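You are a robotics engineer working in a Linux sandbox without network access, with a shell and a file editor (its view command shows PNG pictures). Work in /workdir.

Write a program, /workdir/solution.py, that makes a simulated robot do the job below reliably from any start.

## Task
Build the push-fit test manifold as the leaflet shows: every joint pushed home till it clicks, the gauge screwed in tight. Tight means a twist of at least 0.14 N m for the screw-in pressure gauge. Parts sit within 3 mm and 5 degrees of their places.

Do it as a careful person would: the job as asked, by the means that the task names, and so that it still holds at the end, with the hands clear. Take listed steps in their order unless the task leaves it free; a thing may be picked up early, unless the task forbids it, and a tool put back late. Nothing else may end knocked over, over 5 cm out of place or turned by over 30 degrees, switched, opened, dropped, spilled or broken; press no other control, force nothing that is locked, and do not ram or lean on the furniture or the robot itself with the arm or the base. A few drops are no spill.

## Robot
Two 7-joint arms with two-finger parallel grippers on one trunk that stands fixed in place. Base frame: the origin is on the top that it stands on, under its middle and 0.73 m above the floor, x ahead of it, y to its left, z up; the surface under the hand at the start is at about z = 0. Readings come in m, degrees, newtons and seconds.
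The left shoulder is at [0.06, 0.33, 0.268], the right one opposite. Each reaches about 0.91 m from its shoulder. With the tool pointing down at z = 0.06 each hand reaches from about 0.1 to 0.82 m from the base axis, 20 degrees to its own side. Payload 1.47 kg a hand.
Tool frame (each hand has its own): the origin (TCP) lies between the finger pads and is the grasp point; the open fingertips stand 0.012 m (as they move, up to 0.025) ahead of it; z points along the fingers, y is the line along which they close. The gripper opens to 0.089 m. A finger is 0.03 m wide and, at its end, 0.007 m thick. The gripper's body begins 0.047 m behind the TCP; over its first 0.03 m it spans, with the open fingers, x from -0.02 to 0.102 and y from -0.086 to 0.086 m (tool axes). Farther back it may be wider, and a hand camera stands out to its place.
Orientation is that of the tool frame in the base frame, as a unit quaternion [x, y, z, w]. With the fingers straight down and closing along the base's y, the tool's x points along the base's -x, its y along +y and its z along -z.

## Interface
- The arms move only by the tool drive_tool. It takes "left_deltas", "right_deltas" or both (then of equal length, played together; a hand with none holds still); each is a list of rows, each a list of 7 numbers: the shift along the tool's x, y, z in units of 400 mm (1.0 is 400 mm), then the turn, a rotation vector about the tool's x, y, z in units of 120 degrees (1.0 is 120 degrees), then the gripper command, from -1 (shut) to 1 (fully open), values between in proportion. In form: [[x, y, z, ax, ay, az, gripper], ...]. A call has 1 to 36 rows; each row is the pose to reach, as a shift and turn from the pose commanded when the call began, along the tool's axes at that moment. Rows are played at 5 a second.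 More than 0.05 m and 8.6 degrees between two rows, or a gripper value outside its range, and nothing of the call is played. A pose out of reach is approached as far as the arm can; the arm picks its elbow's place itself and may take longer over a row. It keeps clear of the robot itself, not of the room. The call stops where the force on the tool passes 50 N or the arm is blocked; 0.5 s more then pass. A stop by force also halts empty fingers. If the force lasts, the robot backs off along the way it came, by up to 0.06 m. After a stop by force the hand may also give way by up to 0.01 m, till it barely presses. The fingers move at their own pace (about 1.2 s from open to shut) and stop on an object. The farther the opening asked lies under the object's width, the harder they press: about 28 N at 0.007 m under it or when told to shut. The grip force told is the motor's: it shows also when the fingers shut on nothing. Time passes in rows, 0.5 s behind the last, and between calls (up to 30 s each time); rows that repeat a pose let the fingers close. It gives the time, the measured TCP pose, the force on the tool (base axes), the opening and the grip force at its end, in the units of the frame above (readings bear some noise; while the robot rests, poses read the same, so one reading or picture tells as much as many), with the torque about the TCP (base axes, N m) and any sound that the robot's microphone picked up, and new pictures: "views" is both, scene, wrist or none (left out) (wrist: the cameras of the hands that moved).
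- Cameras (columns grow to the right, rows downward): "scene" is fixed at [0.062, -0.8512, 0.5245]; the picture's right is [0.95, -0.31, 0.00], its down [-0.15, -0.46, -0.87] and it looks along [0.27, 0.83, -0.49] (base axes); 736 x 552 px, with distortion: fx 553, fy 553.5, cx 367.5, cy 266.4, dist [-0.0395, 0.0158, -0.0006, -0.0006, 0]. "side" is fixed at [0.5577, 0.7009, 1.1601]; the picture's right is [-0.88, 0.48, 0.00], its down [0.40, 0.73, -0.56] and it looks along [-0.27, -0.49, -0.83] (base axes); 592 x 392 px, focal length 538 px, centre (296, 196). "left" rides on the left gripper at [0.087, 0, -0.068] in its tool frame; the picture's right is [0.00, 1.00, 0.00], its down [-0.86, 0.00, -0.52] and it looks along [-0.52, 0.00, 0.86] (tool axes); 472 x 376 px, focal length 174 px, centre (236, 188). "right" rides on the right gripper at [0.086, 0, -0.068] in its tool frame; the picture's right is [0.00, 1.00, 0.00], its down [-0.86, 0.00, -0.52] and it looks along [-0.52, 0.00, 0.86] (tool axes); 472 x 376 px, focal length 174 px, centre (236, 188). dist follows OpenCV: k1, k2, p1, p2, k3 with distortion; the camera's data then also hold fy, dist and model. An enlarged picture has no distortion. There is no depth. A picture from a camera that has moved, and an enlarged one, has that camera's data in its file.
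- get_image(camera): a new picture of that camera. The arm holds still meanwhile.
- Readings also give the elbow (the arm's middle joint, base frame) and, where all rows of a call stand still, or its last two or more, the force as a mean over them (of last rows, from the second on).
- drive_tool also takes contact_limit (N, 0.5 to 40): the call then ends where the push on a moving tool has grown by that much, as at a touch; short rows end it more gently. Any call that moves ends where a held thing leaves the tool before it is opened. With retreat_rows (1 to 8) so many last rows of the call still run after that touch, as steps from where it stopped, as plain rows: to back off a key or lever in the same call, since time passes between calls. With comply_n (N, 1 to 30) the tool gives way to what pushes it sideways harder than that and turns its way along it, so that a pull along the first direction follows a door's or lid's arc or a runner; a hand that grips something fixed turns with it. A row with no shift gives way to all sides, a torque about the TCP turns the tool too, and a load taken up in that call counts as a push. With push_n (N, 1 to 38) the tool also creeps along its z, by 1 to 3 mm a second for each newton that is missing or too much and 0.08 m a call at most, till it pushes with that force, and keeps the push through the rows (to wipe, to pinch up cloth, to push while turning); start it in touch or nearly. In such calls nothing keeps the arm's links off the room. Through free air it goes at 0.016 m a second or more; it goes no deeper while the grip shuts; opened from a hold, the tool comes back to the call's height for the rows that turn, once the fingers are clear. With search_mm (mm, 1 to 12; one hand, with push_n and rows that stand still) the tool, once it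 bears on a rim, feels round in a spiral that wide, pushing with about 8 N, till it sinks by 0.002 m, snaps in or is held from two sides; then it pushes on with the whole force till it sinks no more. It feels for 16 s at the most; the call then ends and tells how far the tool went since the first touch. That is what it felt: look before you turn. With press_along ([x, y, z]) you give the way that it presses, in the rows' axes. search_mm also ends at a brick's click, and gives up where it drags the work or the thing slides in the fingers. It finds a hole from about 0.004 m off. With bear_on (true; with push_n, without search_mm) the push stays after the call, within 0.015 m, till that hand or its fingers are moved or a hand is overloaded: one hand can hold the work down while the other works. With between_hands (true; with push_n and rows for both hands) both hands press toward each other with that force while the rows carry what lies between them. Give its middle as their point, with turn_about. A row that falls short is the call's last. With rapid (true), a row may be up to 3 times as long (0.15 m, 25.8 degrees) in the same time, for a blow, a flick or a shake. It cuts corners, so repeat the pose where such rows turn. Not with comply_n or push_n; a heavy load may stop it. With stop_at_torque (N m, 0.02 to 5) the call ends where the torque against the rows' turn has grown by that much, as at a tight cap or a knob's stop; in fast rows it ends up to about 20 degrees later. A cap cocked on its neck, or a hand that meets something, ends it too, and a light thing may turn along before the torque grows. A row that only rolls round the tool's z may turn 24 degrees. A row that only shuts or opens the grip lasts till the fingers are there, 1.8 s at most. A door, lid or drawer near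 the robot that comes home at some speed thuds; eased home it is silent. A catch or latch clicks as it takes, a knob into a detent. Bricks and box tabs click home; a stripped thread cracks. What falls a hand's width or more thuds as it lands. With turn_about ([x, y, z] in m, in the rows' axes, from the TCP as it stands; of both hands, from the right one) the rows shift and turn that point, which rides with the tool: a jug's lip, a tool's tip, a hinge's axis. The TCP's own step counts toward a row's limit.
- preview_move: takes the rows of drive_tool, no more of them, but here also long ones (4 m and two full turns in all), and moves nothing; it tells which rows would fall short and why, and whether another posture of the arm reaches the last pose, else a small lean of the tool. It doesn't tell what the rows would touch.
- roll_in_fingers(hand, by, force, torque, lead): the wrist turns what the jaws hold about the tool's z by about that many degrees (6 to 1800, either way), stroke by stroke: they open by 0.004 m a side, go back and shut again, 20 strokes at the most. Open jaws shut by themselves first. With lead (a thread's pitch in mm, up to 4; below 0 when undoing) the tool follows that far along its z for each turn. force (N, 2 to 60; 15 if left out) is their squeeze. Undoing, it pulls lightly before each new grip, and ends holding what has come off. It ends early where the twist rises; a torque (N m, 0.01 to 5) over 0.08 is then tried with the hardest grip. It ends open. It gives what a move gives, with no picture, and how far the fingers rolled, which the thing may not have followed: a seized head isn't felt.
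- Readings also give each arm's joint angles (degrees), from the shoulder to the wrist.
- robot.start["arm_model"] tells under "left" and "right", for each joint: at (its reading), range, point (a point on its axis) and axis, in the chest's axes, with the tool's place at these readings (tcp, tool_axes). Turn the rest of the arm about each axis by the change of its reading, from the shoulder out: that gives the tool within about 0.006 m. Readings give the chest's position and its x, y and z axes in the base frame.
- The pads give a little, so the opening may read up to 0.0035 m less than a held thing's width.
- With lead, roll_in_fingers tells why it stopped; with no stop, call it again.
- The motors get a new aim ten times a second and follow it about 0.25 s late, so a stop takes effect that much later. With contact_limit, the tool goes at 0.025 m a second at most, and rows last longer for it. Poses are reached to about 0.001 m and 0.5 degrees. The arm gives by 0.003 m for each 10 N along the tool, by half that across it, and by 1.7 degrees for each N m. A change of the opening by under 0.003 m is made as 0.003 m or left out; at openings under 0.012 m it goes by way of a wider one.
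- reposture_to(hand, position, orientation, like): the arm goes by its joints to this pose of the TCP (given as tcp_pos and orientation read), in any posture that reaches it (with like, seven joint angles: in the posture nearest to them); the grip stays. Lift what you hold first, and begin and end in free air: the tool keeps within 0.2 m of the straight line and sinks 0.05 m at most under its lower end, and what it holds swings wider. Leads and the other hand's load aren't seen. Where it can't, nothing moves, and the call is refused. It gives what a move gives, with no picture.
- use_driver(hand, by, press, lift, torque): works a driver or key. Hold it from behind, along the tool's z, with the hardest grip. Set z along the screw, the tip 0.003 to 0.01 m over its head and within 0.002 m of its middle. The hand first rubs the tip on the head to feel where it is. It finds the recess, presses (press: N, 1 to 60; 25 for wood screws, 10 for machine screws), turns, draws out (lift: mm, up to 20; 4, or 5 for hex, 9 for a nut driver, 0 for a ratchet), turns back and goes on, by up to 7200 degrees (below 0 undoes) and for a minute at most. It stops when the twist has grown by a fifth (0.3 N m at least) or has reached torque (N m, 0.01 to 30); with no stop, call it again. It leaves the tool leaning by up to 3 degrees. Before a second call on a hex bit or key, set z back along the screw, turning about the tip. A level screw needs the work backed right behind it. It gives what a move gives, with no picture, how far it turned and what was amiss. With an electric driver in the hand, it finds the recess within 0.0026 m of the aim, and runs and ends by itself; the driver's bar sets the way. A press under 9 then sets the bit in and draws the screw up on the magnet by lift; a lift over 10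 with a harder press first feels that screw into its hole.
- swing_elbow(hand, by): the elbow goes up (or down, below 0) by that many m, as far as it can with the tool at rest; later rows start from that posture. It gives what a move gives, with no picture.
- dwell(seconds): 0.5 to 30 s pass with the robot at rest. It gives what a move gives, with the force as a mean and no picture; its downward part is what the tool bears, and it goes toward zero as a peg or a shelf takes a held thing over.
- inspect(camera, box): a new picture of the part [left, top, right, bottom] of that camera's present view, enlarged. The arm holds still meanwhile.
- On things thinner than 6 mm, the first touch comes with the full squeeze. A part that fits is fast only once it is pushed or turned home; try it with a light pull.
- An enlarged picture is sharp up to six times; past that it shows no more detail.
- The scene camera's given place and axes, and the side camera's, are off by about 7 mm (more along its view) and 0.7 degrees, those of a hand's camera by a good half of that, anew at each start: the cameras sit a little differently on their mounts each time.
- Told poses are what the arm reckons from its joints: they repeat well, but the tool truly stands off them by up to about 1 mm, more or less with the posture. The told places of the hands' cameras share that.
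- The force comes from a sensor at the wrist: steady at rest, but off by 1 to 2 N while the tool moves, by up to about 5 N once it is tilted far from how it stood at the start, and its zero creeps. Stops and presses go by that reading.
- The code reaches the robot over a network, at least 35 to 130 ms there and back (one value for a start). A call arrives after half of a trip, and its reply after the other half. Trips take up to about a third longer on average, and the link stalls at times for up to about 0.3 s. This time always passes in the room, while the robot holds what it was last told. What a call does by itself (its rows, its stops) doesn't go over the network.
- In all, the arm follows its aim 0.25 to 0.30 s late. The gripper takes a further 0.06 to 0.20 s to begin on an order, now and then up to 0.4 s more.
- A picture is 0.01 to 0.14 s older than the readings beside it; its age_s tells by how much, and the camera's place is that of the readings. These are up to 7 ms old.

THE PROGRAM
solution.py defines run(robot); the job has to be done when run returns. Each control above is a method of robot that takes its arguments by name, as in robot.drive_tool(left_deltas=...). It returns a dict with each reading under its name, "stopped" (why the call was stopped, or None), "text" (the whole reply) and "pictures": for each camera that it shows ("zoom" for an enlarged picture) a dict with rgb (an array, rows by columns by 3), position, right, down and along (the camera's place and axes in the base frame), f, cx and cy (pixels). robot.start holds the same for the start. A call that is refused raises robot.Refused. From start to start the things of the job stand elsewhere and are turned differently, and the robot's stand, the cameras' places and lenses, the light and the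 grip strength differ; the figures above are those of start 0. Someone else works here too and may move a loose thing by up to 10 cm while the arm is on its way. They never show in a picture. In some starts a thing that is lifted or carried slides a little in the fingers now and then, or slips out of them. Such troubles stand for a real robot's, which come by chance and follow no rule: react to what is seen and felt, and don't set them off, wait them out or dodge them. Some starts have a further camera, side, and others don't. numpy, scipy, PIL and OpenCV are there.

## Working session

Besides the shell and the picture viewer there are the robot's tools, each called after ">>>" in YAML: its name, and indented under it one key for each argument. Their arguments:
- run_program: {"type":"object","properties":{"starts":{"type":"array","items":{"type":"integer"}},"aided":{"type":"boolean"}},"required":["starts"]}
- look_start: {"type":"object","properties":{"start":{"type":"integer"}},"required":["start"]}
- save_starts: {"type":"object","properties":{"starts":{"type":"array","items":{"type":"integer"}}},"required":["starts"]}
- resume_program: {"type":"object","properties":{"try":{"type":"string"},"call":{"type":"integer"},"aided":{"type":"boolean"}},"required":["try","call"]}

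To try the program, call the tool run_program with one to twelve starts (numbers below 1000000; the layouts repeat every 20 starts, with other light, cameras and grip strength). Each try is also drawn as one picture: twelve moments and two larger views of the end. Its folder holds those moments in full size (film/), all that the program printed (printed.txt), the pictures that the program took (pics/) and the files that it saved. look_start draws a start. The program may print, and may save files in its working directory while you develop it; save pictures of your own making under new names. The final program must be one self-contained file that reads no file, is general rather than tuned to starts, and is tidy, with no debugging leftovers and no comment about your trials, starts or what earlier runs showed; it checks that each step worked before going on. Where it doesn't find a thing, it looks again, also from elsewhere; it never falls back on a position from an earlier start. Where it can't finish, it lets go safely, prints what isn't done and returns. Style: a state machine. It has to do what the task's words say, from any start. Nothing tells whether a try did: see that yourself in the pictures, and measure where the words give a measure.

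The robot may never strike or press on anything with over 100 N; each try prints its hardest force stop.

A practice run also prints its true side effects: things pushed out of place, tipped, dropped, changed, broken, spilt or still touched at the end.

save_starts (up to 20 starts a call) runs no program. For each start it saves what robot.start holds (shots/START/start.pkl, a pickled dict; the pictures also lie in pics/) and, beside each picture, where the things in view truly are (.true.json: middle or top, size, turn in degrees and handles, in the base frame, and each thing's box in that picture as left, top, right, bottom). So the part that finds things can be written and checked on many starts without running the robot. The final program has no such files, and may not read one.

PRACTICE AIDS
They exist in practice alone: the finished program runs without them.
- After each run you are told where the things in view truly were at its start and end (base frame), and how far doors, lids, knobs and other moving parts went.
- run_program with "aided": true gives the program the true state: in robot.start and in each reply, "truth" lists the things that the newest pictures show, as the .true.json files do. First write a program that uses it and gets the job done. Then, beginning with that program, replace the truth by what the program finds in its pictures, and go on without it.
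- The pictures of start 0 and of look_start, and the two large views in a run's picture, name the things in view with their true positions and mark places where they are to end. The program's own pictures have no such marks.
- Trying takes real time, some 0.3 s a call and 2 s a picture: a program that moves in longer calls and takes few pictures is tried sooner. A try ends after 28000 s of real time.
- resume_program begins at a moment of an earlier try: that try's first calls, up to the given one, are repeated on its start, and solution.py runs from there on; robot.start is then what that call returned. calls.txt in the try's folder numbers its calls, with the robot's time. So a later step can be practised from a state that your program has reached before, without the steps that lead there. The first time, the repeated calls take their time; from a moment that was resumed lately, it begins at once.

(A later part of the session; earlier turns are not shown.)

```bash
cd /workdir; wc -l src/*.py; ls runs | tail -20; cat src/80_job.py
```

```text
   101 src/10_geometry.py
   175 src/20_shapes.py
   234 src/30_arm.py
   363 src/40_vision.py
   282 src/50_bench.py
   287 src/60_hand.py
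   403 src/70_planner.py
   545 src/80_job.py
  2390 total
025_start62
025_start64
025_start67
025_start69
025_start72
026_start80
026_start83
026_start86
026_start91
026_start92
026_start95
027_start83
028_start120
028_start123
028_start125
028_start126
028_start132
028_start133
028_start134
028_start139


# ---------------------------------------------------------------------------
# The job
# ---------------------------------------------------------------------------

THREAD_PITCH = 1.4      # mm
TIGHT = 0.2             # N m; the task asks for 0.14 at least
HARDEST_PUSH = 37       # N
SIDEWAYS_GIVE = 0.15 * MM   # how far the arm gives for each newton across the tool
MOST_SETBACKS = 12      # for one step


class Job:
    """A state machine: each state is a method that gives the next state, or None at the end.

    survey > calibrate > [search >] next_step
    next_step > [search >] approach > grip > set_down > next_step, for a part that would get shut in
    next_step > [search >] approach > grip [> set_down > approach > grip] > carry > align > seat
              > push or screw > release > check [> press, twist or take_out > ...] > next_step
    next_step > finish, when all is mounted and the lever has been checked once more
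    A setback in any state leads to recover, and too many in one step lead to give_up.
    """

    def __init__(self, robot):
        self.link, self.bench = Link(robot), Bench()
        self.hands = right, left = Hand(self.link, 'right'), Hand(self.link, 'left')
        right.other, left.other = left, right
        self.planner = Planner(self.bench, self.hands)
        self.overviews, self.setbacks, self.presses = [], 0, 0
        self.unweighed = list(STEPS)[1:]            # parts that may yet have to be moved before the building begins
        self.sought = set()                         # parts that the last search did not find
        self.rechecks = ['shut-off valve']          # what later steps may have disturbed
        self.part = self.joint = None               # the step in hand
        self.early = False                          # the part is only being moved, ahead of its turn
        self.hand = self.watcher = None             # who does it, and who looks on from the side
        self.view = None                            # the newest picture of the part where it lies
        self.staging = False                        # the part has to be set down and taken anew
        self.seen = None                            # the joint as the working hand finds it
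        self.seated = self.fast = False             # the part stands in its joint; it has clicked or is tight

    def run(self):
        state = self.survey
        while state is not None:
            try:
                state = state()
            except Setback as setback:
                print(f'{state.__name__}: {setback}')
                self.setbacks += 1
                state = self.recover
            if self.setbacks > MOST_SETBACKS:
                self.setbacks, state = 0, self.give_up

    # ----- getting about -----

    def travel(self, move):
        """Takes the hand along a clear way to the pose above the move's goal."""
        hand = move.hand
        hand.entered = None
        if hand.load is None:
            hand.set_opening(min(move.opening, hand.opening))
        for direct in (True, False, False):
            solids = self.bench.solids(hand.load) + hand.other.solids()
            way = hand.arm.route(hand.posture, move.posture, solids, hand.spheres(), self.planner.random, direct)
            if way is None:
                break
            with suppress(NoWay):
                for posture in way[:-1]:
                    hand.reposture(posture, hand.arm.tcp(posture))
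                hand.reposture(move.posture, move.above)
                hand.opening = move.opening if hand.load is None else hand.opening
                hand.entered = move
                return hand.move(move.above)
        raise NoWay(f'no clear way for the {hand.side} arm')

    def take_first(self, moves):
        """Travels the first of the moves that has a clear way, after the other hand has made room."""
        for move in itertools.islice((move for move in moves if not move.is_like(self.planner.barred)), 4):
            with suppress(NoWay):
                self.make_room(move.hand)
                self.travel(move)
                return move
            self.planner.barred.append(move)
        raise NoWay('no way to get a hand there')

    def rest(self, hand):
        if hand.load is None and hand.rest is not None and np.abs(hand.posture - hand.rest).max() > 0.15:
            pose = hand.arm.tcp(hand.rest)
            self.travel(Move(hand, pose, pose, hand.rest, 0, hand.opening))

    def make_room(self, hand):
        """Sends the other hand to its rest; where this one bars its way, this one goes first."""
        try:
            self.rest(hand.other)
        except NoWay:
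            self.rest(hand)
            self.rest(hand.other)

    def aim_at(self, hands, target, distance, azimuths, slants):
        """Brings the camera of one of the hands near the target. Gives that hand."""
        return self.take_first(cheapest_first(
            move for hand in hands for move in self.planner.viewpoints(hand, target, distance, azimuths, slants))).hand

    # ----- states: finding things -----

    def survey(self):
        """Looks over the bench from above with both hands and finds the table and what stands fixed on it."""
        for hand in sorted(self.hands, key=lambda hand: abs(hand.pose[1, 3])):
            self.travel(self.planner.perch(hand, 0.29 + 0.01 * (self.setbacks % 4), (0.29, 0.33, 0.25)))
        self.overviews = [hand.overview() for hand in self.hands]
        self.bench.find_table(self.overviews)
        for name in self.bench.fixtures:
            if not self.bench.find_fixture(name, self.overviews):
                raise Setback(f'the {name} was not found')
        self.bench.surveyed = True
        for hand in self.hands:
            hand.rest = self.planner.perch(hand, 0.22, (0.52, 0.48, 0.44, 0.40)).posture
        return self.calibrate

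    def calibrate(self):
        """Learns how each hand's camera sits on its mount, and where the manifold is, from views of it."""
        manifold, pairs = self.bench.fixtures['manifold'], []
        tees = carry(manifold.pose, np.array([(x, y, z) for y in TEES.values() for x, z in ((0, TEE_TOP), (-31, 20))]) * MM)
        for hand, overview in zip(self.hands, self.overviews):
            outward, views = np.sign(hand.arm.shoulder[1]), [overview]
            for azimuth in (190, 280, 10):
                azimuths = outward * (azimuth + np.array([0, -15, 15, -30, 30]))
                views.append(self.aim_at([hand], tees.mean(0), 0.27, azimuths, (19, 2, 39)).look(tees, 0.02))
            pairs += [(view, manifold) for view in views]
        for widths in ((6, 3, 1.5), (1, 0.6)):
            fit(pairs, [Unknown(hand.lens, 'correction', 4, 0.5) for hand in self.hands]
                + [Unknown(manifold, 'pose', (6, 6, 0), (0, 0, 1), manifold.pose)], [], widths)
        for name in ('board', 'rack', 'leaflet'):
            body = self.bench.fixtures[name]
            fit([(view, body) for view in self.overviews], [Unknown(body, 'pose', (8, 8, 0), (0, 0, 2), body.pose)],
                self.bench.known(), (5, 2.5, 1.2))
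        for part in self.bench.missing():
            self.bench.find_part(part, self.overviews)
        return self.search

    def next_step(self):
        bench, self.setbacks, self.presses = self.bench, 0, 0
        self.planner.start_afresh()
        self.early = False
        while self.unweighed and not self.early:
            self.part = bench.parts[self.unweighed.pop(0)]
            self.early = self.part.pose is not None and self.planner.gets_shut_in(self.part)
        if not self.early:
            to_do = [name for name in STEPS if name not in bench.mounted]
            if not to_do + self.rechecks:
                return self.finish
            self.part = bench.parts[to_do[0] if to_do else self.rechecks.pop()]
        self.joint = bench.joint(self.part)
        self.seated = self.fast = self.part.name in bench.mounted
        return self.check if self.seated else self.search

    def search(self):
        """Looks for missing parts from close by: where they were, at the rack, then all over the table."""
        bench = self.bench
        places = [(place, (19, 2, 39)) for name, place in bench.last_seen.items() if bench.parts[name].pose is None]
        if any(map(is_pipe, bench.missing())):
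            places.append((bench.fixtures['rack'].point(0.05), (44, 30)))
        grid = [np.array([x, y, 0]) for x in (0.08, 0.26, 0.44, -0.08) for y in (-0.16, 0.16, -0.36, 0.36, 0, -0.55, 0.55)]
        grid.sort(key=lambda place: np.linalg.norm(place - places[0][0]) if places else 0)
        places += [(place, (19, 2, 39)) for place in grid if bench.on_table(place)]
        for turned, (place, slants) in itertools.product((0, 150), places):
            if self.part not in bench.missing() and (turned or self.sought.issuperset(bench.missing())):
                break
            with suppress(NoWay):
                self.search_at(place, turned + np.arange(180, 540, 30), slants)
        self.sought = set(bench.missing())
        if self.part in self.sought:
            self.setbacks += 5
            raise Setback(f'the {self.part.name} was not found')
        return self.next_step if self.part is None else self.approach

    def search_at(self, place, azimuths, slants):
        """Looks round the place, and at whatever may be a missing part there also from another side."""
        hand, leads = self.aim_at(self.hands, place, 0.3, azimuths, slants), []
        view = hand.look(place, 0.14)
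        for part in self.bench.missing():
            for score, pose, _ in ranked(self.bench.sightings(part, view, True))[:2]:
                if score > FAINT:
                    middle = carry(pose, part.length / 2 * UP)
                    leads.append((score, part, middle, hand.look(middle, part.length / 2 + 0.035)))
        for _, part, middle, first in ranked(leads):
            if part.pose is None:
                azimuths = bearing(first.pose[:3, 3] - middle) + np.array([120, -120, 150, -150, 90, -90, 180, 60, -60])
                second = self.aim_at(self.hands, middle, 0.23, azimuths, (38, 28, 50)).look(middle, part.length / 2 + 0.045)
                self.bench.pin_down(part, [first, second], middle)

    # ----- states: taking a part -----

    def approach(self):
        """Brings a hand over the part and makes sure, from close by, how the part lies."""
        part = self.part
        for _ in range(8):
            move = self.planner.best_pick(part, to_mount=not self.early)
            if move is None:
                self.planner.start_afresh()
                self.setbacks += 2
                self.bench.lose(part)
                raise NoWay(f'no way to take the {part.name}')
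            with suppress(NoWay):
                self.hand, self.staging, planned = self.take_first([move]).hand, move.staging, part.pose
                self.examine()
                distance, degrees = move.follow(part, planned)
                if distance < 0.002 and degrees < 4:
                    return self.grip
                self.hand.entered = None
        raise Setback(f'the {part.name} could not be approached')

    def leniency(self):
        """A part that keeps being found again where it was is hard to make out from here; less is asked of its looks."""
        return 0.05 * max(0, self.setbacks - 2)

    def examine(self):
        part = self.part
        self.view = self.hand.look(part.middle(), part.length / 2 + 0.03)
        if not self.bench.confirm(part, self.view, self.leniency()):
            raise Setback(f'the {part.name} is no longer where it was')

    def grip(self):
        """Goes down to the part, with a last look on the way, grips it and lifts it."""
        hand, part = self.hand, self.part
        move, planned = hand.entered, part.pose
        hand.go(way_out(move.goal, RISE), stride=0.02, rest=1)
        view = hand.look(part.middle(), part.length / 2 + 0.01)
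        rating = self.bench.settle(part, view, self.view) + self.bench.resemblance(part, view)
        sideways = np.cross((part.pose - planned)[:3, 3], unit(part.middle() - view.pose[:3, 3]))
        if rating < -0.15 - 3 * self.leniency() or np.linalg.norm(sideways) > 0.005:
            part.pose = planned
            raise Setback(f'the {part.name} has moved')
        move.follow(part, planned)
        self.close_in()
        if not hand.back_out():
            raise Setback('the lift was stopped')
        self.check_load()
        return self.set_down if self.staging else self.carry

    def close_in(self):
        hand, move = self.hand, self.hand.entered
        hand.go(lifted(move.goal, 0.028))
        if not hand.move(move.goal, stride=0.003, contact_limit=6):
            if np.linalg.norm((hand.pose - move.goal)[:3, 3]) > 0.003:
                self.planner.barred.append(move)
                raise Setback(f'the fingers met something on their way down to the {self.part.name}')
            hand.go(lifted(hand.pose, 0.001))
        hand.take(self.part, move.grasp)

    def check_load(self):
        """Makes sure that the part is still between the fingers, and finds how it sits there.
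        Says whether it sits as before."""
        self.hand.confirm_hold()
        view = self.hand.look([self.part.point(0), self.part.point(self.part.length)], 0.015)
        return self.hand.find_load([view], []) < 0.0025

    def bring(self, plan):
        """Carries the part by one of the planned moves, and plans anew if it has slid on the way."""
        for _ in range(3):
            move = self.take_first(plan())
            if self.check_load():
                break
        return move

    def set_down(self):
        """Sets the part down where it can be taken the right way."""
        self.put_on_table(lambda: self.planner.useful_stagings(self.hand))
        self.setbacks += 1
        self.examine()
        return self.next_step if self.early else self.approach

    def put_on_table(self, plan):
        hand = self.hand
        move = self.bring(plan)
        hand.go(way_out(move.goal, RISE), stride=0.02, rest=1)
        if hand.move(lifted(move.goal, 0.006), stride=0.004, contact_limit=6):
            hand.move(lifted(move.goal, -0.005), stride=0.001, contact_limit=3)
        hand.confirm_hold()
        hand.let_go(move.opening)
        hand.back_out()

    # ----- states: mounting it -----

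    def carry(self):
        """Brings the part over its joint, and the free hand's camera to the side of it."""
        hand, part = self.hand, self.part
        self.bring(lambda: self.planner.mountings(hand, part, inverse(hand.in_tool), hand.span))
        self.watcher = None
        with suppress(NoWay):
            self.watcher = self.take_first(self.planner.side_views(hand, self.joint)).hand
        return self.align

    def sight_joint(self):
        """Finds how the part sits in the fingers and where its joint is, from both in the same pictures."""
        hand, part, mouth = self.hand, self.part, self.joint.mouth
        hand.confirm_hold()
        points = [part.point(0), part.point(min(part.length, 0.05)), mouth, mouth - 0.015 * UP]
        views = [each.look(points, part.radius + 0.008) for each in (hand, self.watcher) if each is not None]
        host = replace(self.joint.host)
        others = self.bench.known(self.joint.host) + [host]
        unknowns = [Unknown(host, 'pose', (1, 1, 0.7), 0, shift(*mouth))]
        unknowns += [Unknown(view, 'told', slack, 0.12, view.told) for view, slack in zip(views, (0.3, 1.5))]
        fit([(view, host) for view in views], unknowns, others, (2.5, 1.2, 0.6, 0.3))
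        hand.find_load(views, others)
        heading = bearing(part.pose[:3, 0])
        if has_lever(part) and abs(wrapped(heading - self.joint.heading)) < 7:
            heading = self.joint.heading
        self.seen = replace(self.joint, mouth=carry(host.pose @ inverse(self.joint.host.pose), mouth), heading=heading)

    def held_at(self, height, aside=(0, 0)):
        """The tool's pose that puts the held part's end so high above the joint's mouth."""
        return shift(*aside) @ self.seen.place(height, self.seen.heading) @ inverse(self.hand.in_tool)

    def offset(self):
        """From the joint's mouth to the held part's end."""
        return self.part.pose[:3, 3] - self.seen.mouth

    def align(self):
        """Lines the part up over its joint."""
        for height in (0.008, 0.004, 0.004, 0.004):
            self.sight_joint()
            if self.offset()[2] < 0.01 and np.linalg.norm(self.offset()[:2]) < 0.001 and lean(self.part.pose) < 1.2:
                break
            self.hand.go(self.held_at(height), stride=0.01, rest=1)
        return self.seat

    def seat(self):
        """Lowers the part gently; where it lands on the rim, tries again a little aside."""
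        hand, inside = self.hand, 0.0025 if is_gauge(self.part) else 0.006
        self.link.clicks = 0
        for aside in [(0, 0)] + [(turn('z', angle) @ spot(1.5, 0))[:2, 3] for angle in range(0, 360, 60)]:
            hand.go(self.held_at(0.003, aside), stride=0.01, rest=1)
            hand.tare()
            hand.move(self.held_at(-inside - 0.0035, aside), stride=0.001, contact_limit=9)
            hand.confirm_hold()
            if self.offset()[2] < -inside:
                return self.screw if is_gauge(self.part) else self.push
        raise Setback(f'the {self.part.name} does not go in')

    def bear_down(self, lowest):
        """Pushes straight down, harder step by step, till the joint clicks or the tool is down at the lowest height."""
        hand = self.hand
        for _ in range(16):
            if self.link.clicks or hand.force[2] > HARDEST_PUSH or hand.pose[2, 3] < lowest:
                break
            hand.move(shift(*SIDEWAYS_GIVE * hand.force[:2], -0.002) @ hand.aim)
        self.fast = self.link.clicks > 0
        hand.move(hand.pose, stride=0.005)

    def push(self):
        """Pushes the part home as far as the grip allows: it may slide between the pads first."""
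        hand, home = self.hand, self.held_at(-self.joint.depth)[2, 3]
        hand.move(lifted(hand.aim, home - hand.aim[2, 3]), stride=0.002, contact_limit=15)
        self.bear_down(home - 0.0035)
        if not self.fast and not all(map(self.is_held_sideways, (-1, 1))):
            raise Setback(f'the {self.part.name} has missed its joint')
        return self.release

    def is_held_sideways(self, side):
        hand, middle = self.hand, self.hand.aim
        free = hand.move(middle @ shift(y=0.004 * side), stride=0.001, contact_limit=5)
        hand.move(middle)
        return not free

    def screw(self):
        """Rolls the gauge in between the fingers till the twist has risen to the torque asked for."""
        hand = self.hand
        with suppress(NoWay):
            self.rest(hand.other)
        self.leave_in_joint()
        for _ in range(5):
            stopped = hand.roll(by=1800, lead=THREAD_PITCH, torque=TIGHT, force=25)
            if stopped:
                self.fast = 'torque asked' in stopped
                break
        return self.release

    def leave_in_joint(self):
        part, self.seated = self.part, True
        part.pose = self.joint.place(-self.joint.depth, bearing(part.pose[:3, 0]))
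        part.sunk = self.joint.depth * (is_pipe(part) or is_gauge(part))
        self.hand.let_go()

    def release(self):
        hand = self.hand
        move, hand.entered = hand.entered, None
        self.leave_in_joint()
        hand.set_opening(move.opening)
        hand.go(hand.aim @ shift(z=-DRAW_BACK), stride=0.015)
        return self.check

    def check(self):
        """Sees to what the part in its joint still lacks. A click tells that a push fit is home;
        the gauge's height, the lever's heading and a part that has not clicked are looked at."""
        part = self.part
        if not self.fast or is_gauge(part) or has_lever(part):
            proud = self.view_mounted()
            if proud is None and not self.fast:
                self.seated = False
                self.bench.lose(part)
                raise Setback(f'the {part.name} is not in its joint')
            if is_gauge(part) and self.fast and (proud or 0) > 0.0028 and part.name not in self.bench.mounted:
                return self.take_out
        if not self.fast:
            return self.twist if is_gauge(part) else self.press if self.presses < 2 else self.take_out
        if has_lever(part) and abs(self.lever_error()) > 2:
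            return self.twist
        self.bench.mounted.add(part.name)
        return self.next_step

    def lever_error(self):
        return wrapped(self.joint.heading - bearing(self.part.pose[:3, 0]))

    def view_mounted(self):
        """How far the part stands proud of its place, or None if it is not seen there. Notes its heading."""
        part, joint, host = self.part, self.joint, self.joint.host
        headings, ends = range(0, 360, 10 if has_lever(part) else 360), np.array([joint.mouth, part.point(part.length)])
        for first in bearing(part.pose[:3, 0]) * has_lever(part) + np.array([0, 90, -90]):
            azimuths = first + np.array([0, -30, 30, -60, 60, -90, 90, -135, 135])
            view = self.aim_at(self.hands, ends.mean(0), 0.22, azimuths, (55, 68, 40)).look(ends, 0.03)
            guesses = [joint.place(height * MM - joint.depth, heading) for height in (0, 4, 8, 12) for heading in headings]
            found, base = replace(part, front=2), replace(host)
            _, found.pose = best(match(view, found, guesses, self.bench.known(part), 0.002, 0.0007))
            support = fit([(view, found), (view, base)], [Unknown(found, 'pose', (1, 1, 3), (1, 1, 6), found.pose),
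                                                          Unknown(view, 'told', 1.0, 0.12, view.told)],
                          self.bench.known(part, host) + [base, found], (2.5, 1.2, 0.6, 0.3))[0]
            if support > 0.4:
                part.pose = joint.place(-joint.depth, bearing(found.pose[:3, 0]))
                return (found.pose - part.pose)[2, 3]
        return None

    def press(self):
        """Presses on the part's top with shut fingers till the joint clicks."""
        move = self.take_first(self.planner.pressings(self.part))
        hand = self.hand = move.hand
        self.link.clicks, self.presses = 0, self.presses + 1
        hand.go(lifted(move.goal, 0.02), stride=0.015, rest=1)
        hand.tare()
        if hand.move(lifted(move.goal, -0.005), stride=0.002, contact_limit=5):
            raise Setback(f'the fingers did not meet the {self.part.name}')
        self.bear_down(move.goal[2, 3] - 0.004)
        hand.back_out()
        if not self.fast:
            self.planner.barred.append(move)
            raise Setback(f'the {self.part.name} did not click')
        return self.check

    def regrip(self, angle):
        """Takes the part anew where it stands, with room to turn it by the angle or by a share of it, which it gives."""
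        for share in (1, 0.5, 0.25):
            moves = self.planner.turning_picks(self.part, share * angle)
            if moves:
                break
        self.hand = self.take_first(moves).hand
        self.hand.go(way_out(self.hand.entered.goal, RISE), stride=0.02)
        self.close_in()
        return share * angle

    def take_out(self):
        """Takes out a part that will not go home, to mount it afresh. The yellow pipe then was the wrong way up."""
        self.regrip(0)
        hand, part = self.hand, self.part
        self.setbacks += 1
        if is_gauge(part):
            hand.roll(by=-1800, lead=-THREAD_PITCH, force=40)
            hand.set_opening(0)
        self.fast = not hand.move(lifted(hand.aim, 0.008), stride=0.002, contact_limit=12)
        if self.fast:
            self.bench.mounted.add(part.name)
            return self.release
        self.seated, self.presses = False, 0
        if part.name == 'yellow pipe':
            hand.in_tool = inverse(hand.pose) @ part.reversed()
        hand.back_out()
        self.check_load()
        return self.set_down

    def twist(self):
        """Swivels the valve till its lever faces the dots, or goes on screwing the gauge in."""
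        angle = self.regrip(self.lever_error() * has_lever(self.part))
        hand, part, move = self.hand, self.part, self.hand.entered
        self.setbacks += 1
        if is_gauge(part):
            return self.screw
        axis, start = shift(*part.pose[:3, 3]), hand.aim
        arc = [axis @ turn('z', step) @ inverse(axis) @ start for step in np.linspace(0, angle, 3 + int(abs(angle) / 5))]
        hand.play(arc[1:] + arc[-1:])
        move.goal, move.above = hand.aim, way_out(hand.aim, LIFT)
        self.leave_in_joint()
        hand.set_opening(move.opening)
        hand.back_out()
        return self.check

    # ----- states: when things go wrong, and the end -----

    def get_clear(self):
        """Notes a part that has fallen, and takes the hands out of whatever they are in."""
        for hand in self.hands:
            fallen = hand.load is not None and not hand.holds()
            if hand.load is not None and self.seated or fallen and np.linalg.norm(self.part.point(0) - self.joint.mouth) < 0.025:
                self.leave_in_joint()
            elif fallen:
                self.bench.lose(hand.load)
                hand.let_go()
            if hand.entered is not None:
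                if hand.load is None:
                    hand.set_opening(hand.entered.opening)
                hand.back_out()

    def recover(self):
        """Goes on from where the step has got to. A grip that keeps failing is given up for a new one."""
        if self.hand is not None and self.hand.entered is not None:
            self.planner.note_failure(self.hand.entered)
        self.get_clear()
        if self.part is None:
            return self.search if self.hands[0].lens.correction[:3, 3].any() else self.survey
        if self.seated:
            return self.check
        if self.hand is not None and self.hand.load is not None:
            self.check_load()
            change = self.setbacks % 3 == 2 and not self.early
            return self.set_down if self.staging != change else self.carry
        return self.search

    def give_up(self):
        """Lets go safely. A part that could not be moved early is left for its turn, and the job goes on."""
        with suppress(Setback):
            self.get_clear()
        if self.hand is not None and self.hand.load is not None:
            self.planner.start_afresh()
            with suppress(Setback):
                self.put_on_table(lambda: self.planner.stagings(self.hand))
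        return self.next_step if self.early and all(hand.load is None for hand in self.hands) else self.finish

    def finish(self):
        for hand in self.hands + self.hands[:1]:
            with suppress(Setback):
                self.rest(hand)
        undone = [name for name in STEPS if name not in self.bench.mounted]
        print('Not done: ' + ', '.join(undone) if undone else 'The manifold is built.')


def run(robot):
    Job(robot).run()
```

```bash
cd /workdir; cat src/70_planner.py
```

```text
# ---------------------------------------------------------------------------
# Planning: how to hold a part, with which hand, and from which side to mount it
# ---------------------------------------------------------------------------

LIFT = 0.10         # how long the way out from a part is
HOVER = 0.015       # the gap between a held part and its joint while they are lined up
DRAW_BACK = 0.05    # how far the fingers draw back from a mounted part
STAGING, AWKWARD = 2.8, 4.0     # the cost of setting a part down on the way, and of a move that is hard to get to


@dataclass(eq=False)
class Grasp:
    pose: np.ndarray    # the tool in the part's frame, before any roll about the part's axis
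    width: float
    pitch: float        # the tool's pitch when the part stands upright; None if it holds the part's two ends
    cost: float
    aside: float = 0.0  # how far the pads' middle stands off the axis when one pad lies on the lever


@dataclass
class Move:
    """A hand's way to a goal: by its joints to a posture above, and from there straight down."""
    hand: Hand
    goal: np.ndarray
    above: np.ndarray
    posture: np.ndarray
    cost: float
    opening: float = 0.0
    grasp: Grasp = None
    then: 'Move' = None     # for a pick: the mounting or setting down that can follow it
    staging: bool = False   # for a pick: the part has to be set down and taken anew

    def is_like(self, others):
        return any(other.hand is self.hand and np.abs(self.posture - other.posture).max() < 0.5 for other in others)

    def follow(self, part, planned):
        """Goes along with the part from its planned pose to its present one. Gives how far, in metres and degrees."""
        change = (part.pose if has_lever(part) else rolled_like(part.pose, planned)) @ inverse(planned)
        self.goal, self.above = change @ self.goal, way_out(change @ self.goal, LIFT)
        return np.linalg.norm(carry(change, part.middle()) - part.middle()), np.linalg.norm(rotation_vector(change))


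def cheapest_first(moves):
    return sorted(moves, key=lambda move: move.cost)


def grasps_of(part):
    """Ways to lay the pads on the part. The bite is how far a pad reaches past the part's axis."""
    grasps, steps = [], np.arange(-50, 50, 0.5)
    for (first, last, radius, aside), pitch in itertools.product(part.grips, range(-180, 180, 15)):
        tip, upright = fingertip(2 * radius * MM) / MM, tool_pose((0, 0, 0), 0, pitch)
        axis, side = upright[2, :3], upright[0, :3] * (1 if upright[0, 2] >= 0 else -1)
        farthest = max(np.dot(side, (x, 0, z)) for x in (-15, 15) for z in (tip, tip - 37))
        for bite in sorted({min(15, part.radius / MM - 1.8), min(15, max(5.7, part.radius / MM - 5)), 15, 20}):
            line = side * (farthest - bite) + np.outer(steps, axis)
            chord = line[(np.abs(line[:, 0]) <= 15) & (line[:, 2] <= tip) & (line[:, 2] >= tip - 37)]
            half = len(chord) / 4
            for height in np.arange(first - 10, last + 14.1, max(2.0, (last - first) / 15)) if half else ():
                low, high = max(height - half, first), min(height + half, last)
                if high - low >= 9:
                    origin = chord.mean(0) - height * axis
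                    cost = 0.4 * (1 - min(high - low, 20) / 20) + 0.006 * (low + high) / 2 + 0.015 * abs(bite - 15)
                    cost += 0.003 * abs(height - (low + high) / 2)
                    grasps.append(Grasp(upright @ shift(*-origin * MM), 2 * radius * MM, pitch, cost, aside * MM))
    if part.length < 0.076 and not is_gauge(part):
        across = shift(z=part.length / 2) @ turn('y', -90) @ turn('z', 90) @ shift(z=-fingertip(part.length))
        for bite, off in itertools.product((part.radius - 0.002, part.radius / 2, 0.002), np.arange(-12, 13, 4) * MM):
            grasps.append(Grasp(across @ shift(x=off, z=bite), part.length, None, 1.0 - 10 * bite + 40 * abs(off)))
    return grasps


def downward(tools):
    """Which tool poses suit work on the table: fingers well down, and closing nearly level."""
    return (tools[..., 2, 2] < -0.55) & (np.abs(tools[..., 2, 1]) < 0.38)


def rolls_of(pose):
    """Rolls about a part's axis; for a lying part, one of them turns its x straight up."""
    first = bearing(pose[2, :2]) if abs(pose[2, 2]) < 0.9 else -bearing(pose[:2, 0]) * np.sign(pose[2, 2])
    return np.array([turn('z', first + roll) for roll in range(0, 360, 15)])


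def nearby(solids, place, distance):
    return [solid for solid in solids if gap([solid], place[None], 0.0, distance) < distance]


def eye_point(target, azimuth, slant, distance):
    return target + distance * (turn('z', azimuth) @ turn('y', slant))[:3, 2]


def in_sight(solids, eyes, points, beyond, margin):
    """For each eye, whether its line to the point is clear, from so far beyond the point on."""
    lengths = np.linalg.norm(eyes - points, axis=1)
    steps = np.geomspace(beyond + 0.02, lengths + 0.02, 40).T - 0.02
    return gap(solids, np.reshape(points, (-1, 1, 3)) + steps[..., None] * unit(eyes - points)[:, None], margin, 0.005) > 0


class Planner:
    def __init__(self, bench, hands):
        self.bench, self.hands = bench, hands
        self.grasps = {name: grasps_of(part) for name, part in bench.parts.items()}
        self.random = np.random.default_rng(1)
        self.failed, self.barred = [], []       # moves that have failed once, and those not to be tried again
        self.awkward = []                       # moves with no easy way to them

    def note_failure(self, move):
        (self.barred if move.is_like(self.failed) else self.failed).append(move)

    def start_afresh(self):
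        self.failed, self.barred, self.awkward = [], [], []

    def obstacles(self, hand, *without):
        """The other arm counts where it rests, or, if it holds a part, with room to mount it and draw back."""
        other = hand.other
        solids = self.bench.solids(*without)
        if other.load is None:
            return solids + other.solids(other.rest)
        seated = lifted(other.pose, -HOVER - 0.025)
        postures, _ = other.arm.solve(np.array([seated, seated @ shift(z=-DRAW_BACK)]), np.array([other.posture] * 2))
        return solids + [solid for posture in (other.posture, *postures) for solid in other.solids(posture)]

    def reach(self, hand, goals, costs, lift, opening, load=None, without=(), margin=0.0, draw_back=0.0):
        """The feasible moves to the goals, cheapest first. The load's spheres count only above the goal."""
        if not len(goals):
            return []
        arm, solids, gripper = hand.arm, self.obstacles(hand, *without), gripper_spheres(opening)
        postures, index = arm.postures_for(goals)
        stations = [(goals, gripper)] + [(goals @ shift(z=-draw_back), gripper)] * (draw_back > 0)
        loaded = gripper if load is None else np.vstack([gripper, load])
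        stations += [(way_out(goals, height), loaded) for height in (RISE, (RISE + lift) / 2, lift) if RISE <= height <= lift]
        stations += [(way_out(goals, lift), loaded)] * (0 < lift < RISE)
        strain, room = np.zeros(len(index)), np.ones(len(index))
        for poses, spheres in stations:
            if not len(index):
                return []
            before, (postures, arrived) = postures, arm.solve(poses[index], postures, 4)
            clearance = arm.clearance(postures, solids, spheres)
            keep = arrived & arm.comfortable(postures) & (clearance > margin) & (np.abs(postures - before).max(1) < 0.45)
            strain, room = np.maximum(strain, arm.strain(postures))[keep], np.minimum(room, clearance)[keep]
            postures, index, clearance = postures[keep], index[keep], clearance[keep]
        total = np.asarray(costs)[index] + strain + 15 * np.maximum(0, 0.02 - clearance)
        total += 0.06 * np.abs(postures - hand.posture).max(1) + 30 * np.maximum(0, 0.008 - room) * (load is not None)
        moves = [Move(hand, goals[k], way_out(goals[k], lift), posture, cost, opening, k)
                 for k, posture, cost in zip(index, postures, total)]
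        for move in moves:
            move.cost += AWKWARD * move.is_like(self.awkward)
        return cheapest_first(move for move in moves if not move.is_like(self.barred))

    def is_easy(self, pick, part):
        """Whether ways to the pick and on from it are found without much trying. Notes a move that has none."""
        hand, held = pick.hand, load_spheres(part, inverse(pick.goal) @ part.pose)
        for start, move, spheres, without in (
                (hand.rest, pick, gripper_spheres(pick.opening), ()),
                (pick.posture, pick.then, np.vstack([gripper_spheres(pick.grasp.width), held]), (part,))):
            finder = Wayfinder(hand.arm, np.array([start, move.posture]), self.obstacles(hand, *without), spheres, 0.02)
            if not move.is_like(self.awkward) and finder.find(self.random, 50, True) is None:
                self.awkward.append(move)
                return False
        return True

    def perch(self, hand, x, ys):
        """A move to high above the table on the hand's own side, at the first of the distances ys that will do."""
        outward = np.sign(hand.arm.shoulder[1])
        goals = np.array([tool_pose((x, outward * y, height), outward * yaw, 14)
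                          for y in ys for height in (0.43, 0.47) for yaw in (15, 30, 45)])
        moves = self.reach(hand, goals, 0.1 * np.arange(len(goals)), 0, FULL_OPENING, margin=0.01)
        if not moves:
            raise NoWay(f'no place for the {hand.side} hand to wait')
        return moves[0]

    def mountings(self, hand, part, in_part, width):
        """Moves that bring a part, held by the tool pose in_part, over its joint and down into it."""
        joint, opening, turns = self.bench.joint(part), min(width + 0.012, FULL_OPENING), np.arange(-180, 180, 15)
        tools = np.array([joint.place(-joint.depth, joint.heading + angle) @ in_part for angle in turns])
        solids, free = nearby(self.bench.solids(part), joint.mouth, 0.35), np.ones(len(tools), bool)
        for gripper in (gripper_spheres(width), gripper_spheres(opening)):
            free &= gap(solids, place_spheres(tools, gripper), gripper[:, 3]) > 0.002
        costs = has_lever(part) * (0.5 * (turns != 0) + np.abs(turns) / 200)
        return self.reach(hand, tools[free], costs[free], joint.depth + HOVER, opening,
                          load_spheres(part, inverse(in_part)), (part,), 0.001, DRAW_BACK)

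    def pressings(self, part):
        """Moves that bring shut fingers down on the top of a part that stands in its joint."""
        goals = np.array([tool_pose(part.point(part.length + fingertip(0)), yaw) for yaw in range(0, 360, 15)])
        moves = [move for hand in self.hands
                 for move in self.reach(hand, goals, np.zeros(len(goals)), 0.06, 0.0, without=(part,), margin=0.004)]
        return cheapest_first(moves)

    def turning_picks(self, part, angle):
        """Moves that take a mounted part and leave room to turn it about its axis by the angle."""
        grasps = [grasp for grasp in self.grasps[part.name] if grasp.pitch is not None and not grasp.aside
                  and abs(grasp.pitch) <= (45 if has_lever(part) else 0)]
        moves = []
        for move in self.picks(part, part.pose, grasps, lambda grasp, _: abs(grasp.pitch) / 100)[:150]:
            arm, in_part, postures = move.hand.arm, inverse(part.pose) @ move.goal, move.posture[None]
            arc = [part.pose @ turn('z', step) @ in_part for step in np.linspace(0, angle, 2 + int(abs(angle) / 8))]
            solids, gripper = self.obstacles(move.hand, part), gripper_spheres(move.opening)
            for pose in [way_out(move.goal, RISE)] + arc + [way_out(arc[-1], height) for height in (RISE, LIFT)]:
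                postures, arrived = arm.solve(pose[None], postures, 5)
                if not (arrived[0] and arm.comfortable(postures)[0] and arm.clearance(postures, solids, gripper)[0] > 0.004):
                    break
            else:
                moves.append(move)
            if len(moves) == 3:
                break
        return moves

    def clear_grasps(self, part, pose, grasps):
        """For a part at the pose: (cost, grasp, tool pose, opening) of the best grasp for each tool direction."""
        rolls = rolls_of(pose)
        asides = np.array([grasp.aside for grasp in grasps])[:, None]
        tools = pose @ rolls[None] @ np.array([grasp.pose for grasp in grasps])[:, None]
        tools[..., :3, 3] += asides[..., None] * pose[:3, 0]
        which, roll = np.nonzero(downward(tools) & ((asides == 0) | (np.abs(tools[..., :3, 1] @ pose[:3, 0]) > 0.88)))
        tools, middle = tools[which, roll], carry(pose, [0, 0, part.length / 2])
        widths = np.array([grasp.width for grasp in grasps])[which]
        own = [solid.moved(pose) for solid in part.solids]
        columns = [solid for hand in self.hands for solid in hand.arm.berth]
        table, *others = self.bench.solids(part) + columns
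        others = nearby(others, middle, 0.3)
        costs, openings = np.full(len(tools), np.inf), np.zeros(len(tools))
        for width in np.unique(widths):
            closed = gripper_spheres(width + 0.002)
            alive = np.flatnonzero(widths == width)
            centres = place_spheres(tools[alive], closed)
            alive = alive[(gap(own, centres, closed[:, 3]) > 0) & (gap([table], centres, closed[:, 3]) > 0.001)]
            centres = place_spheres(tools[alive], closed)
            alive = alive[gap(others, centres, closed[:, 3]) > 0.0005]
            for spare, penalty in ((0.010, 0.0), (0.006, 0.15), (0.0035, 0.4), (0.002, 0.9)):
                opening = min(width + 2 * spare, FULL_OPENING)
                gripper = gripper_spheres(opening)
                clearance = np.minimum.reduce([gap(others + own, place_spheres(lifted(tools[alive], height), gripper),
                                                   gripper[:, 3]) + 0.1 * height for height in (0, 0.012, 0.03)])
                cost = np.where(clearance > 0.0008, penalty + np.maximum(0, 0.004 - clearance) * 150, np.inf)
                better = cost < costs[alive]
                costs[alive[better]], openings[alive[better]] = cost[better], opening
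                alive = alive[costs[alive] > 0.15]
        costs += np.array([grasp.cost for grasp in grasps])[which] + 2.0 * np.abs(tools[:, 2, 1])
        wide = gripper_spheres(FULL_OPENING)    # the robot keeps clear of itself as if its fingers stood wide open
        costs += 150 * (0.01 - gap(nearby(columns, middle, 0.3), place_spheres(tools, wide), wide[:, 3], 0.01))
        best = {}
        for k in np.argsort(costs)[:np.isfinite(costs).sum()]:
            grasp = grasps[which[k]]
            best.setdefault((grasp.pitch, grasp.aside, roll[k]), (costs[k], grasp, tools[k], openings[k]))
        return list(best.values())

    def picks(self, part, pose, grasps, extra_cost):
        """Moves that take the part at the pose by one of the grasps, cheapest first."""
        choices = self.clear_grasps(part, pose, grasps) if grasps else []
        moves = []
        for hand, opening in itertools.product(self.hands, {choice[3] for choice in choices}):
            some = [choice for choice in choices if choice[3] == opening]
            costs = [cost + extra_cost(grasp, tool) for cost, grasp, tool, _ in some]
            for move in self.reach(hand, np.array([choice[2] for choice in some]), costs, LIFT, opening, without=(part,)):
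                move.grasp = some[move.grasp][1]
                move.cost -= 0.35 * hand.is_near(move)
                moves.append(move)
        return cheapest_first(moves)

    def direct_pick(self, part, pose):
        """The best way to take the part at the pose so that the same hand can mount it, or None."""
        joint, limit = self.bench.joint(part), 0 if is_gauge(part) else 90
        headings = joint.heading + np.arange(0, 360, 45)
        grasps = [grasp for grasp in self.grasps[part.name] if grasp.pitch is not None and abs(grasp.pitch) <= limit]
        tools = np.array([[joint.place(-joint.depth, heading) @ grasp.pose for heading in headings] for grasp in grasps])
        solids, roomy = nearby(self.bench.solids(part), joint.mouth, 0.12), np.zeros(len(grasps), bool)
        for width in {grasp.width for grasp in grasps}:
            some, closed = np.array([grasp.width == width for grasp in grasps]), gripper_spheres(width)
            roomy[some] = (gap(solids, place_spheres(tools[some], closed), closed[:, 3]) > 0.004).any(1)
        standing = abs(pose[2, 2]) > 0.7

        def tilt_cost(grasp, _):
            return abs(grasp.pitch) / 40 if standing else min(abs(grasp.pitch + 50) / 120, 0.4)

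        picks, mountings = [], {}
        for move in self.picks(part, pose, list(itertools.compress(grasps, roomy)), tilt_cost):
            if any(pick.cost < move.cost for pick in picks) or len(mountings) > 24:
                break
            in_part = inverse(pose) @ move.goal if has_lever(part) else move.grasp.pose
            key = move.hand, in_part.round(3).tobytes()
            if key not in mountings:
                mountings[key] = self.mountings(move.hand, part, in_part, move.grasp.width)[:1]
            picks += [replace(move, cost=move.cost + then.cost, then=then) for then in mountings[key]]
        return min(picks, key=lambda pick: pick.cost, default=None)

    def staging_spots(self, part):
        """Free places on the table, the roomiest first."""
        solids = self.bench.solids(part)[1:] + [solid for hand in self.hands for solid in hand.arm.column]
        places = np.array([(x, y, 0.003) for x in np.arange(0.12, 0.6, 0.02) for y in np.arange(-0.56, 0.57, 0.02)])
        places = places[[self.bench.on_table(place, 0.1) for place in places]]
        room = gap(solids, places[:, None], 0.0, 0.11)
        reach = np.min([np.abs(np.linalg.norm((places - hand.arm.shoulder)[:, :2], axis=1) - 0.4)
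                        for hand in self.hands], axis=0)
        spots = []
        for k in np.argsort(0.15 * reach - room):
            if room[k] > 0.05 and all(np.linalg.norm(places[k] - other) > 0.15 for other in spots):
                spots.append(places[k])
        return spots[:5]

    def placings(self, hand, part, in_part, width, spots):
        """Moves that set a part, held by the tool pose in_part, down at one of the spots."""
        stances = [stance for place in spots for stance in self.bench.staged_stances(part, place)]
        levered, opening = has_lever(part), min(width + 0.016, FULL_OPENING)
        poses = np.reshape([stance @ roll for stance in stances for roll in rolls_of(stance)], (-1, 4, 4))
        tools, gripper = poses @ in_part, gripper_spheres(opening)
        keep = downward(tools) & (np.abs(tools[:, 2, 1]) < 0.13) & ((poses[:, 2, 0] > -0.3) | (not levered))
        poses, tools = poses[keep], tools[keep]
        keep = gap(self.bench.solids(part), place_spheres(tools, gripper), gripper[:, 3]) > -0.001
        poses, tools = poses[keep], tools[keep]
        costs = 1 + tools[:, 2, 2] + levered * np.abs(poses[:, 2, 0]) + 0.5 * (poses[:, 2, 2] < 0.7)
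        return self.reach(hand, tools, costs, LIFT, opening, load_spheres(part, inverse(in_part)), (part,), -0.001)

    def stagings(self, hand):
        return self.placings(hand, hand.load, inverse(hand.in_tool), hand.span, self.staging_spots(hand.load))

    def useful_stagings(self, hand):
        """Moves that set the held part down so that some hand can take and mount it at its turn, the best first."""
        tried, useful, moves = [], [], self.stagings(hand)
        for move in moves:
            pose = move.goal @ hand.in_tool
            if any(np.linalg.norm(pose[:3, 3] - other[:3, 3]) < 0.07 and pose[:3, 2] @ other[:3, 2] > 0.8 for other in tried):
                continue
            tried.append(pose)
            with self.bench.at_turn_of(hand.load):
                follow_up = self.direct_pick(hand.load, pose)
            if follow_up is not None:
                useful.append(replace(move, cost=move.cost + follow_up.cost - 0.35 * hand.is_near(move)))
            if sum(each.cost < AWKWARD for each in useful) > 2 or len(tried) > 14:
                break
        return cheapest_first(useful) or moves

    def staging_pick(self, part):
        """The best way to take a part that has to be set down and taken anew, or None."""
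        spots, tried = self.staging_spots(part), set()
        for move in self.picks(part, part.pose, self.grasps[part.name], lambda _, tool: 1 + tool[2, 2]):
            if (move.hand, move.grasp) not in tried and len(tried) < 20:
                tried.add((move.hand, move.grasp))
                for then in self.placings(move.hand, part, inverse(part.pose) @ move.goal, move.grasp.width, spots):
                    return replace(move, cost=move.cost + STAGING, then=then, staging=True)
        return None

    def best_pick(self, part, to_mount=True):
        """The best way to take the part, to mount it or to set it down elsewhere, or None."""
        for _ in range(6):
            picks = [self.direct_pick(part, part.pose)] if to_mount else [None]
            if picks[0] is None or picks[0].cost > STAGING + 0.3:
                picks.append(self.staging_pick(part))
            pick = min(filter(None, picks), key=lambda pick: pick.cost, default=None)
            if pick is None or self.is_easy(pick, part):
                break
        return pick

    def gets_shut_in(self, part):
        """Whether the part will be hard to take at its turn, when the parts before it stand on the manifold."""
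        self.awkward.clear()
        with self.bench.at_turn_of(part):
            pick = self.best_pick(part)
        shut_in = pick is None or bool(self.awkward) or pick.cost > STAGING + 0.3
        self.awkward.clear()
        return shut_in

    def aimings(self, hand, target, eyes, costs):
        """Moves that bring the hand's camera to one of the eyes, facing the target."""
        goals, totals = [], []
        for eye, cost in zip(eyes, costs):
            azimuth, slant = bearing(eye - target), np.degrees(np.arccos(unit(eye - target)[2]))
            for yaw, pitch, more in ((180, 19 - slant, 0), (180, 38 - slant, 0.15), (0, 15 + slant, 0.15)):
                goals.append(tool_pose(eye, azimuth + yaw, pitch) @ shift(*-CAMERA_IN_TOOL[:3, 3]))
                totals.append(cost + more)
        return self.reach(hand, np.array(goals), totals, 0, max(hand.opening, 0.04), margin=0.018)

    def viewpoints(self, hand, target, distance, azimuths, slants):
        """Moves that give a clear view of the target; the first azimuths and slants are preferred."""
        eyes = np.array([eye_point(target, azimuth, slant, distance + more)
                         for azimuth in azimuths for slant in slants for more in (0, 0.08)])
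        costs = np.array([0.02 * i + 0.1 * j + more
                          for i in range(len(azimuths)) for j in range(len(slants)) for more in (0, 0.4)])
        costs += 2 * ~in_sight(self.obstacles(hand) + hand.arm.column, eyes, target, 0.05, 0.012)
        return self.aimings(hand, target, eyes, costs)

    def side_views(self, holder, joint):
        """Moves that let the free hand watch the held part and its joint from across the holder's line of sight."""
        part, watcher = holder.load, holder.other
        grid = np.array(list(itertools.product(range(0, 360, 12), (80, 68, 56, 46), (0.24, 0.33, 0.44))))
        eyes = np.array([eye_point(joint.mouth, *row) for row in grid])
        across = unit(np.cross(UP, eyes - joint.mouth))
        fingers = [solid.moved(holder.pose) for side in (-1, 1) for solid in finger_solids(side, holder.width)]
        solids = self.bench.solids(part, joint.host)[1:] + holder.solids(spare=0)[:-3] + watcher.arm.column + fingers
        radius, seen = min(part.radius, 0.012) - 0.002, {}
        for height, side in itertools.product((-HOVER - 0.004, 0.002, 0.012, part.length - 0.003), (-1, 1)):
            points = joint.mouth + (HOVER + height) * UP + side * (radius if height > 0 else 0.007) * across
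            seen.setdefault(height, []).append(in_sight(solids, eyes, points, 0.002, 0.0))
        mouth, end, nut, top = (np.mean(sides, 0) for sides in seen.values())
        crosswise = np.abs(across @ np.cross(UP, holder.pose[:3, 1]))
        worth = crosswise * mouth * (0.35 * np.sqrt(end) + 0.35 * np.sqrt(nut) + 0.3 * top)
        middle = joint.mouth + (HOVER + 0.015) * UP
        backdrops = middle + (middle - eyes) * middle[2] / (eyes - middle)[:, 2:].clip(0.01)
        plain = in_sight(self.bench.fixtures['leaflet'].placed_solids() + holder.arm.column, backdrops, middle, 0.03, 0.0)
        plain &= [self.bench.on_table(place) for place in backdrops]    # white parts show best against the table
        costs = 3 * (1 - worth) + 1.5 * grid[:, 2] + 0.005 * (80 - grid[:, 1]) + (0.1 if is_pipe(part) else 0.45) * ~plain
        return self.aimings(watcher, joint.mouth + HOVER * UP, eyes[worth > 0.15], costs[worth > 0.15])
```

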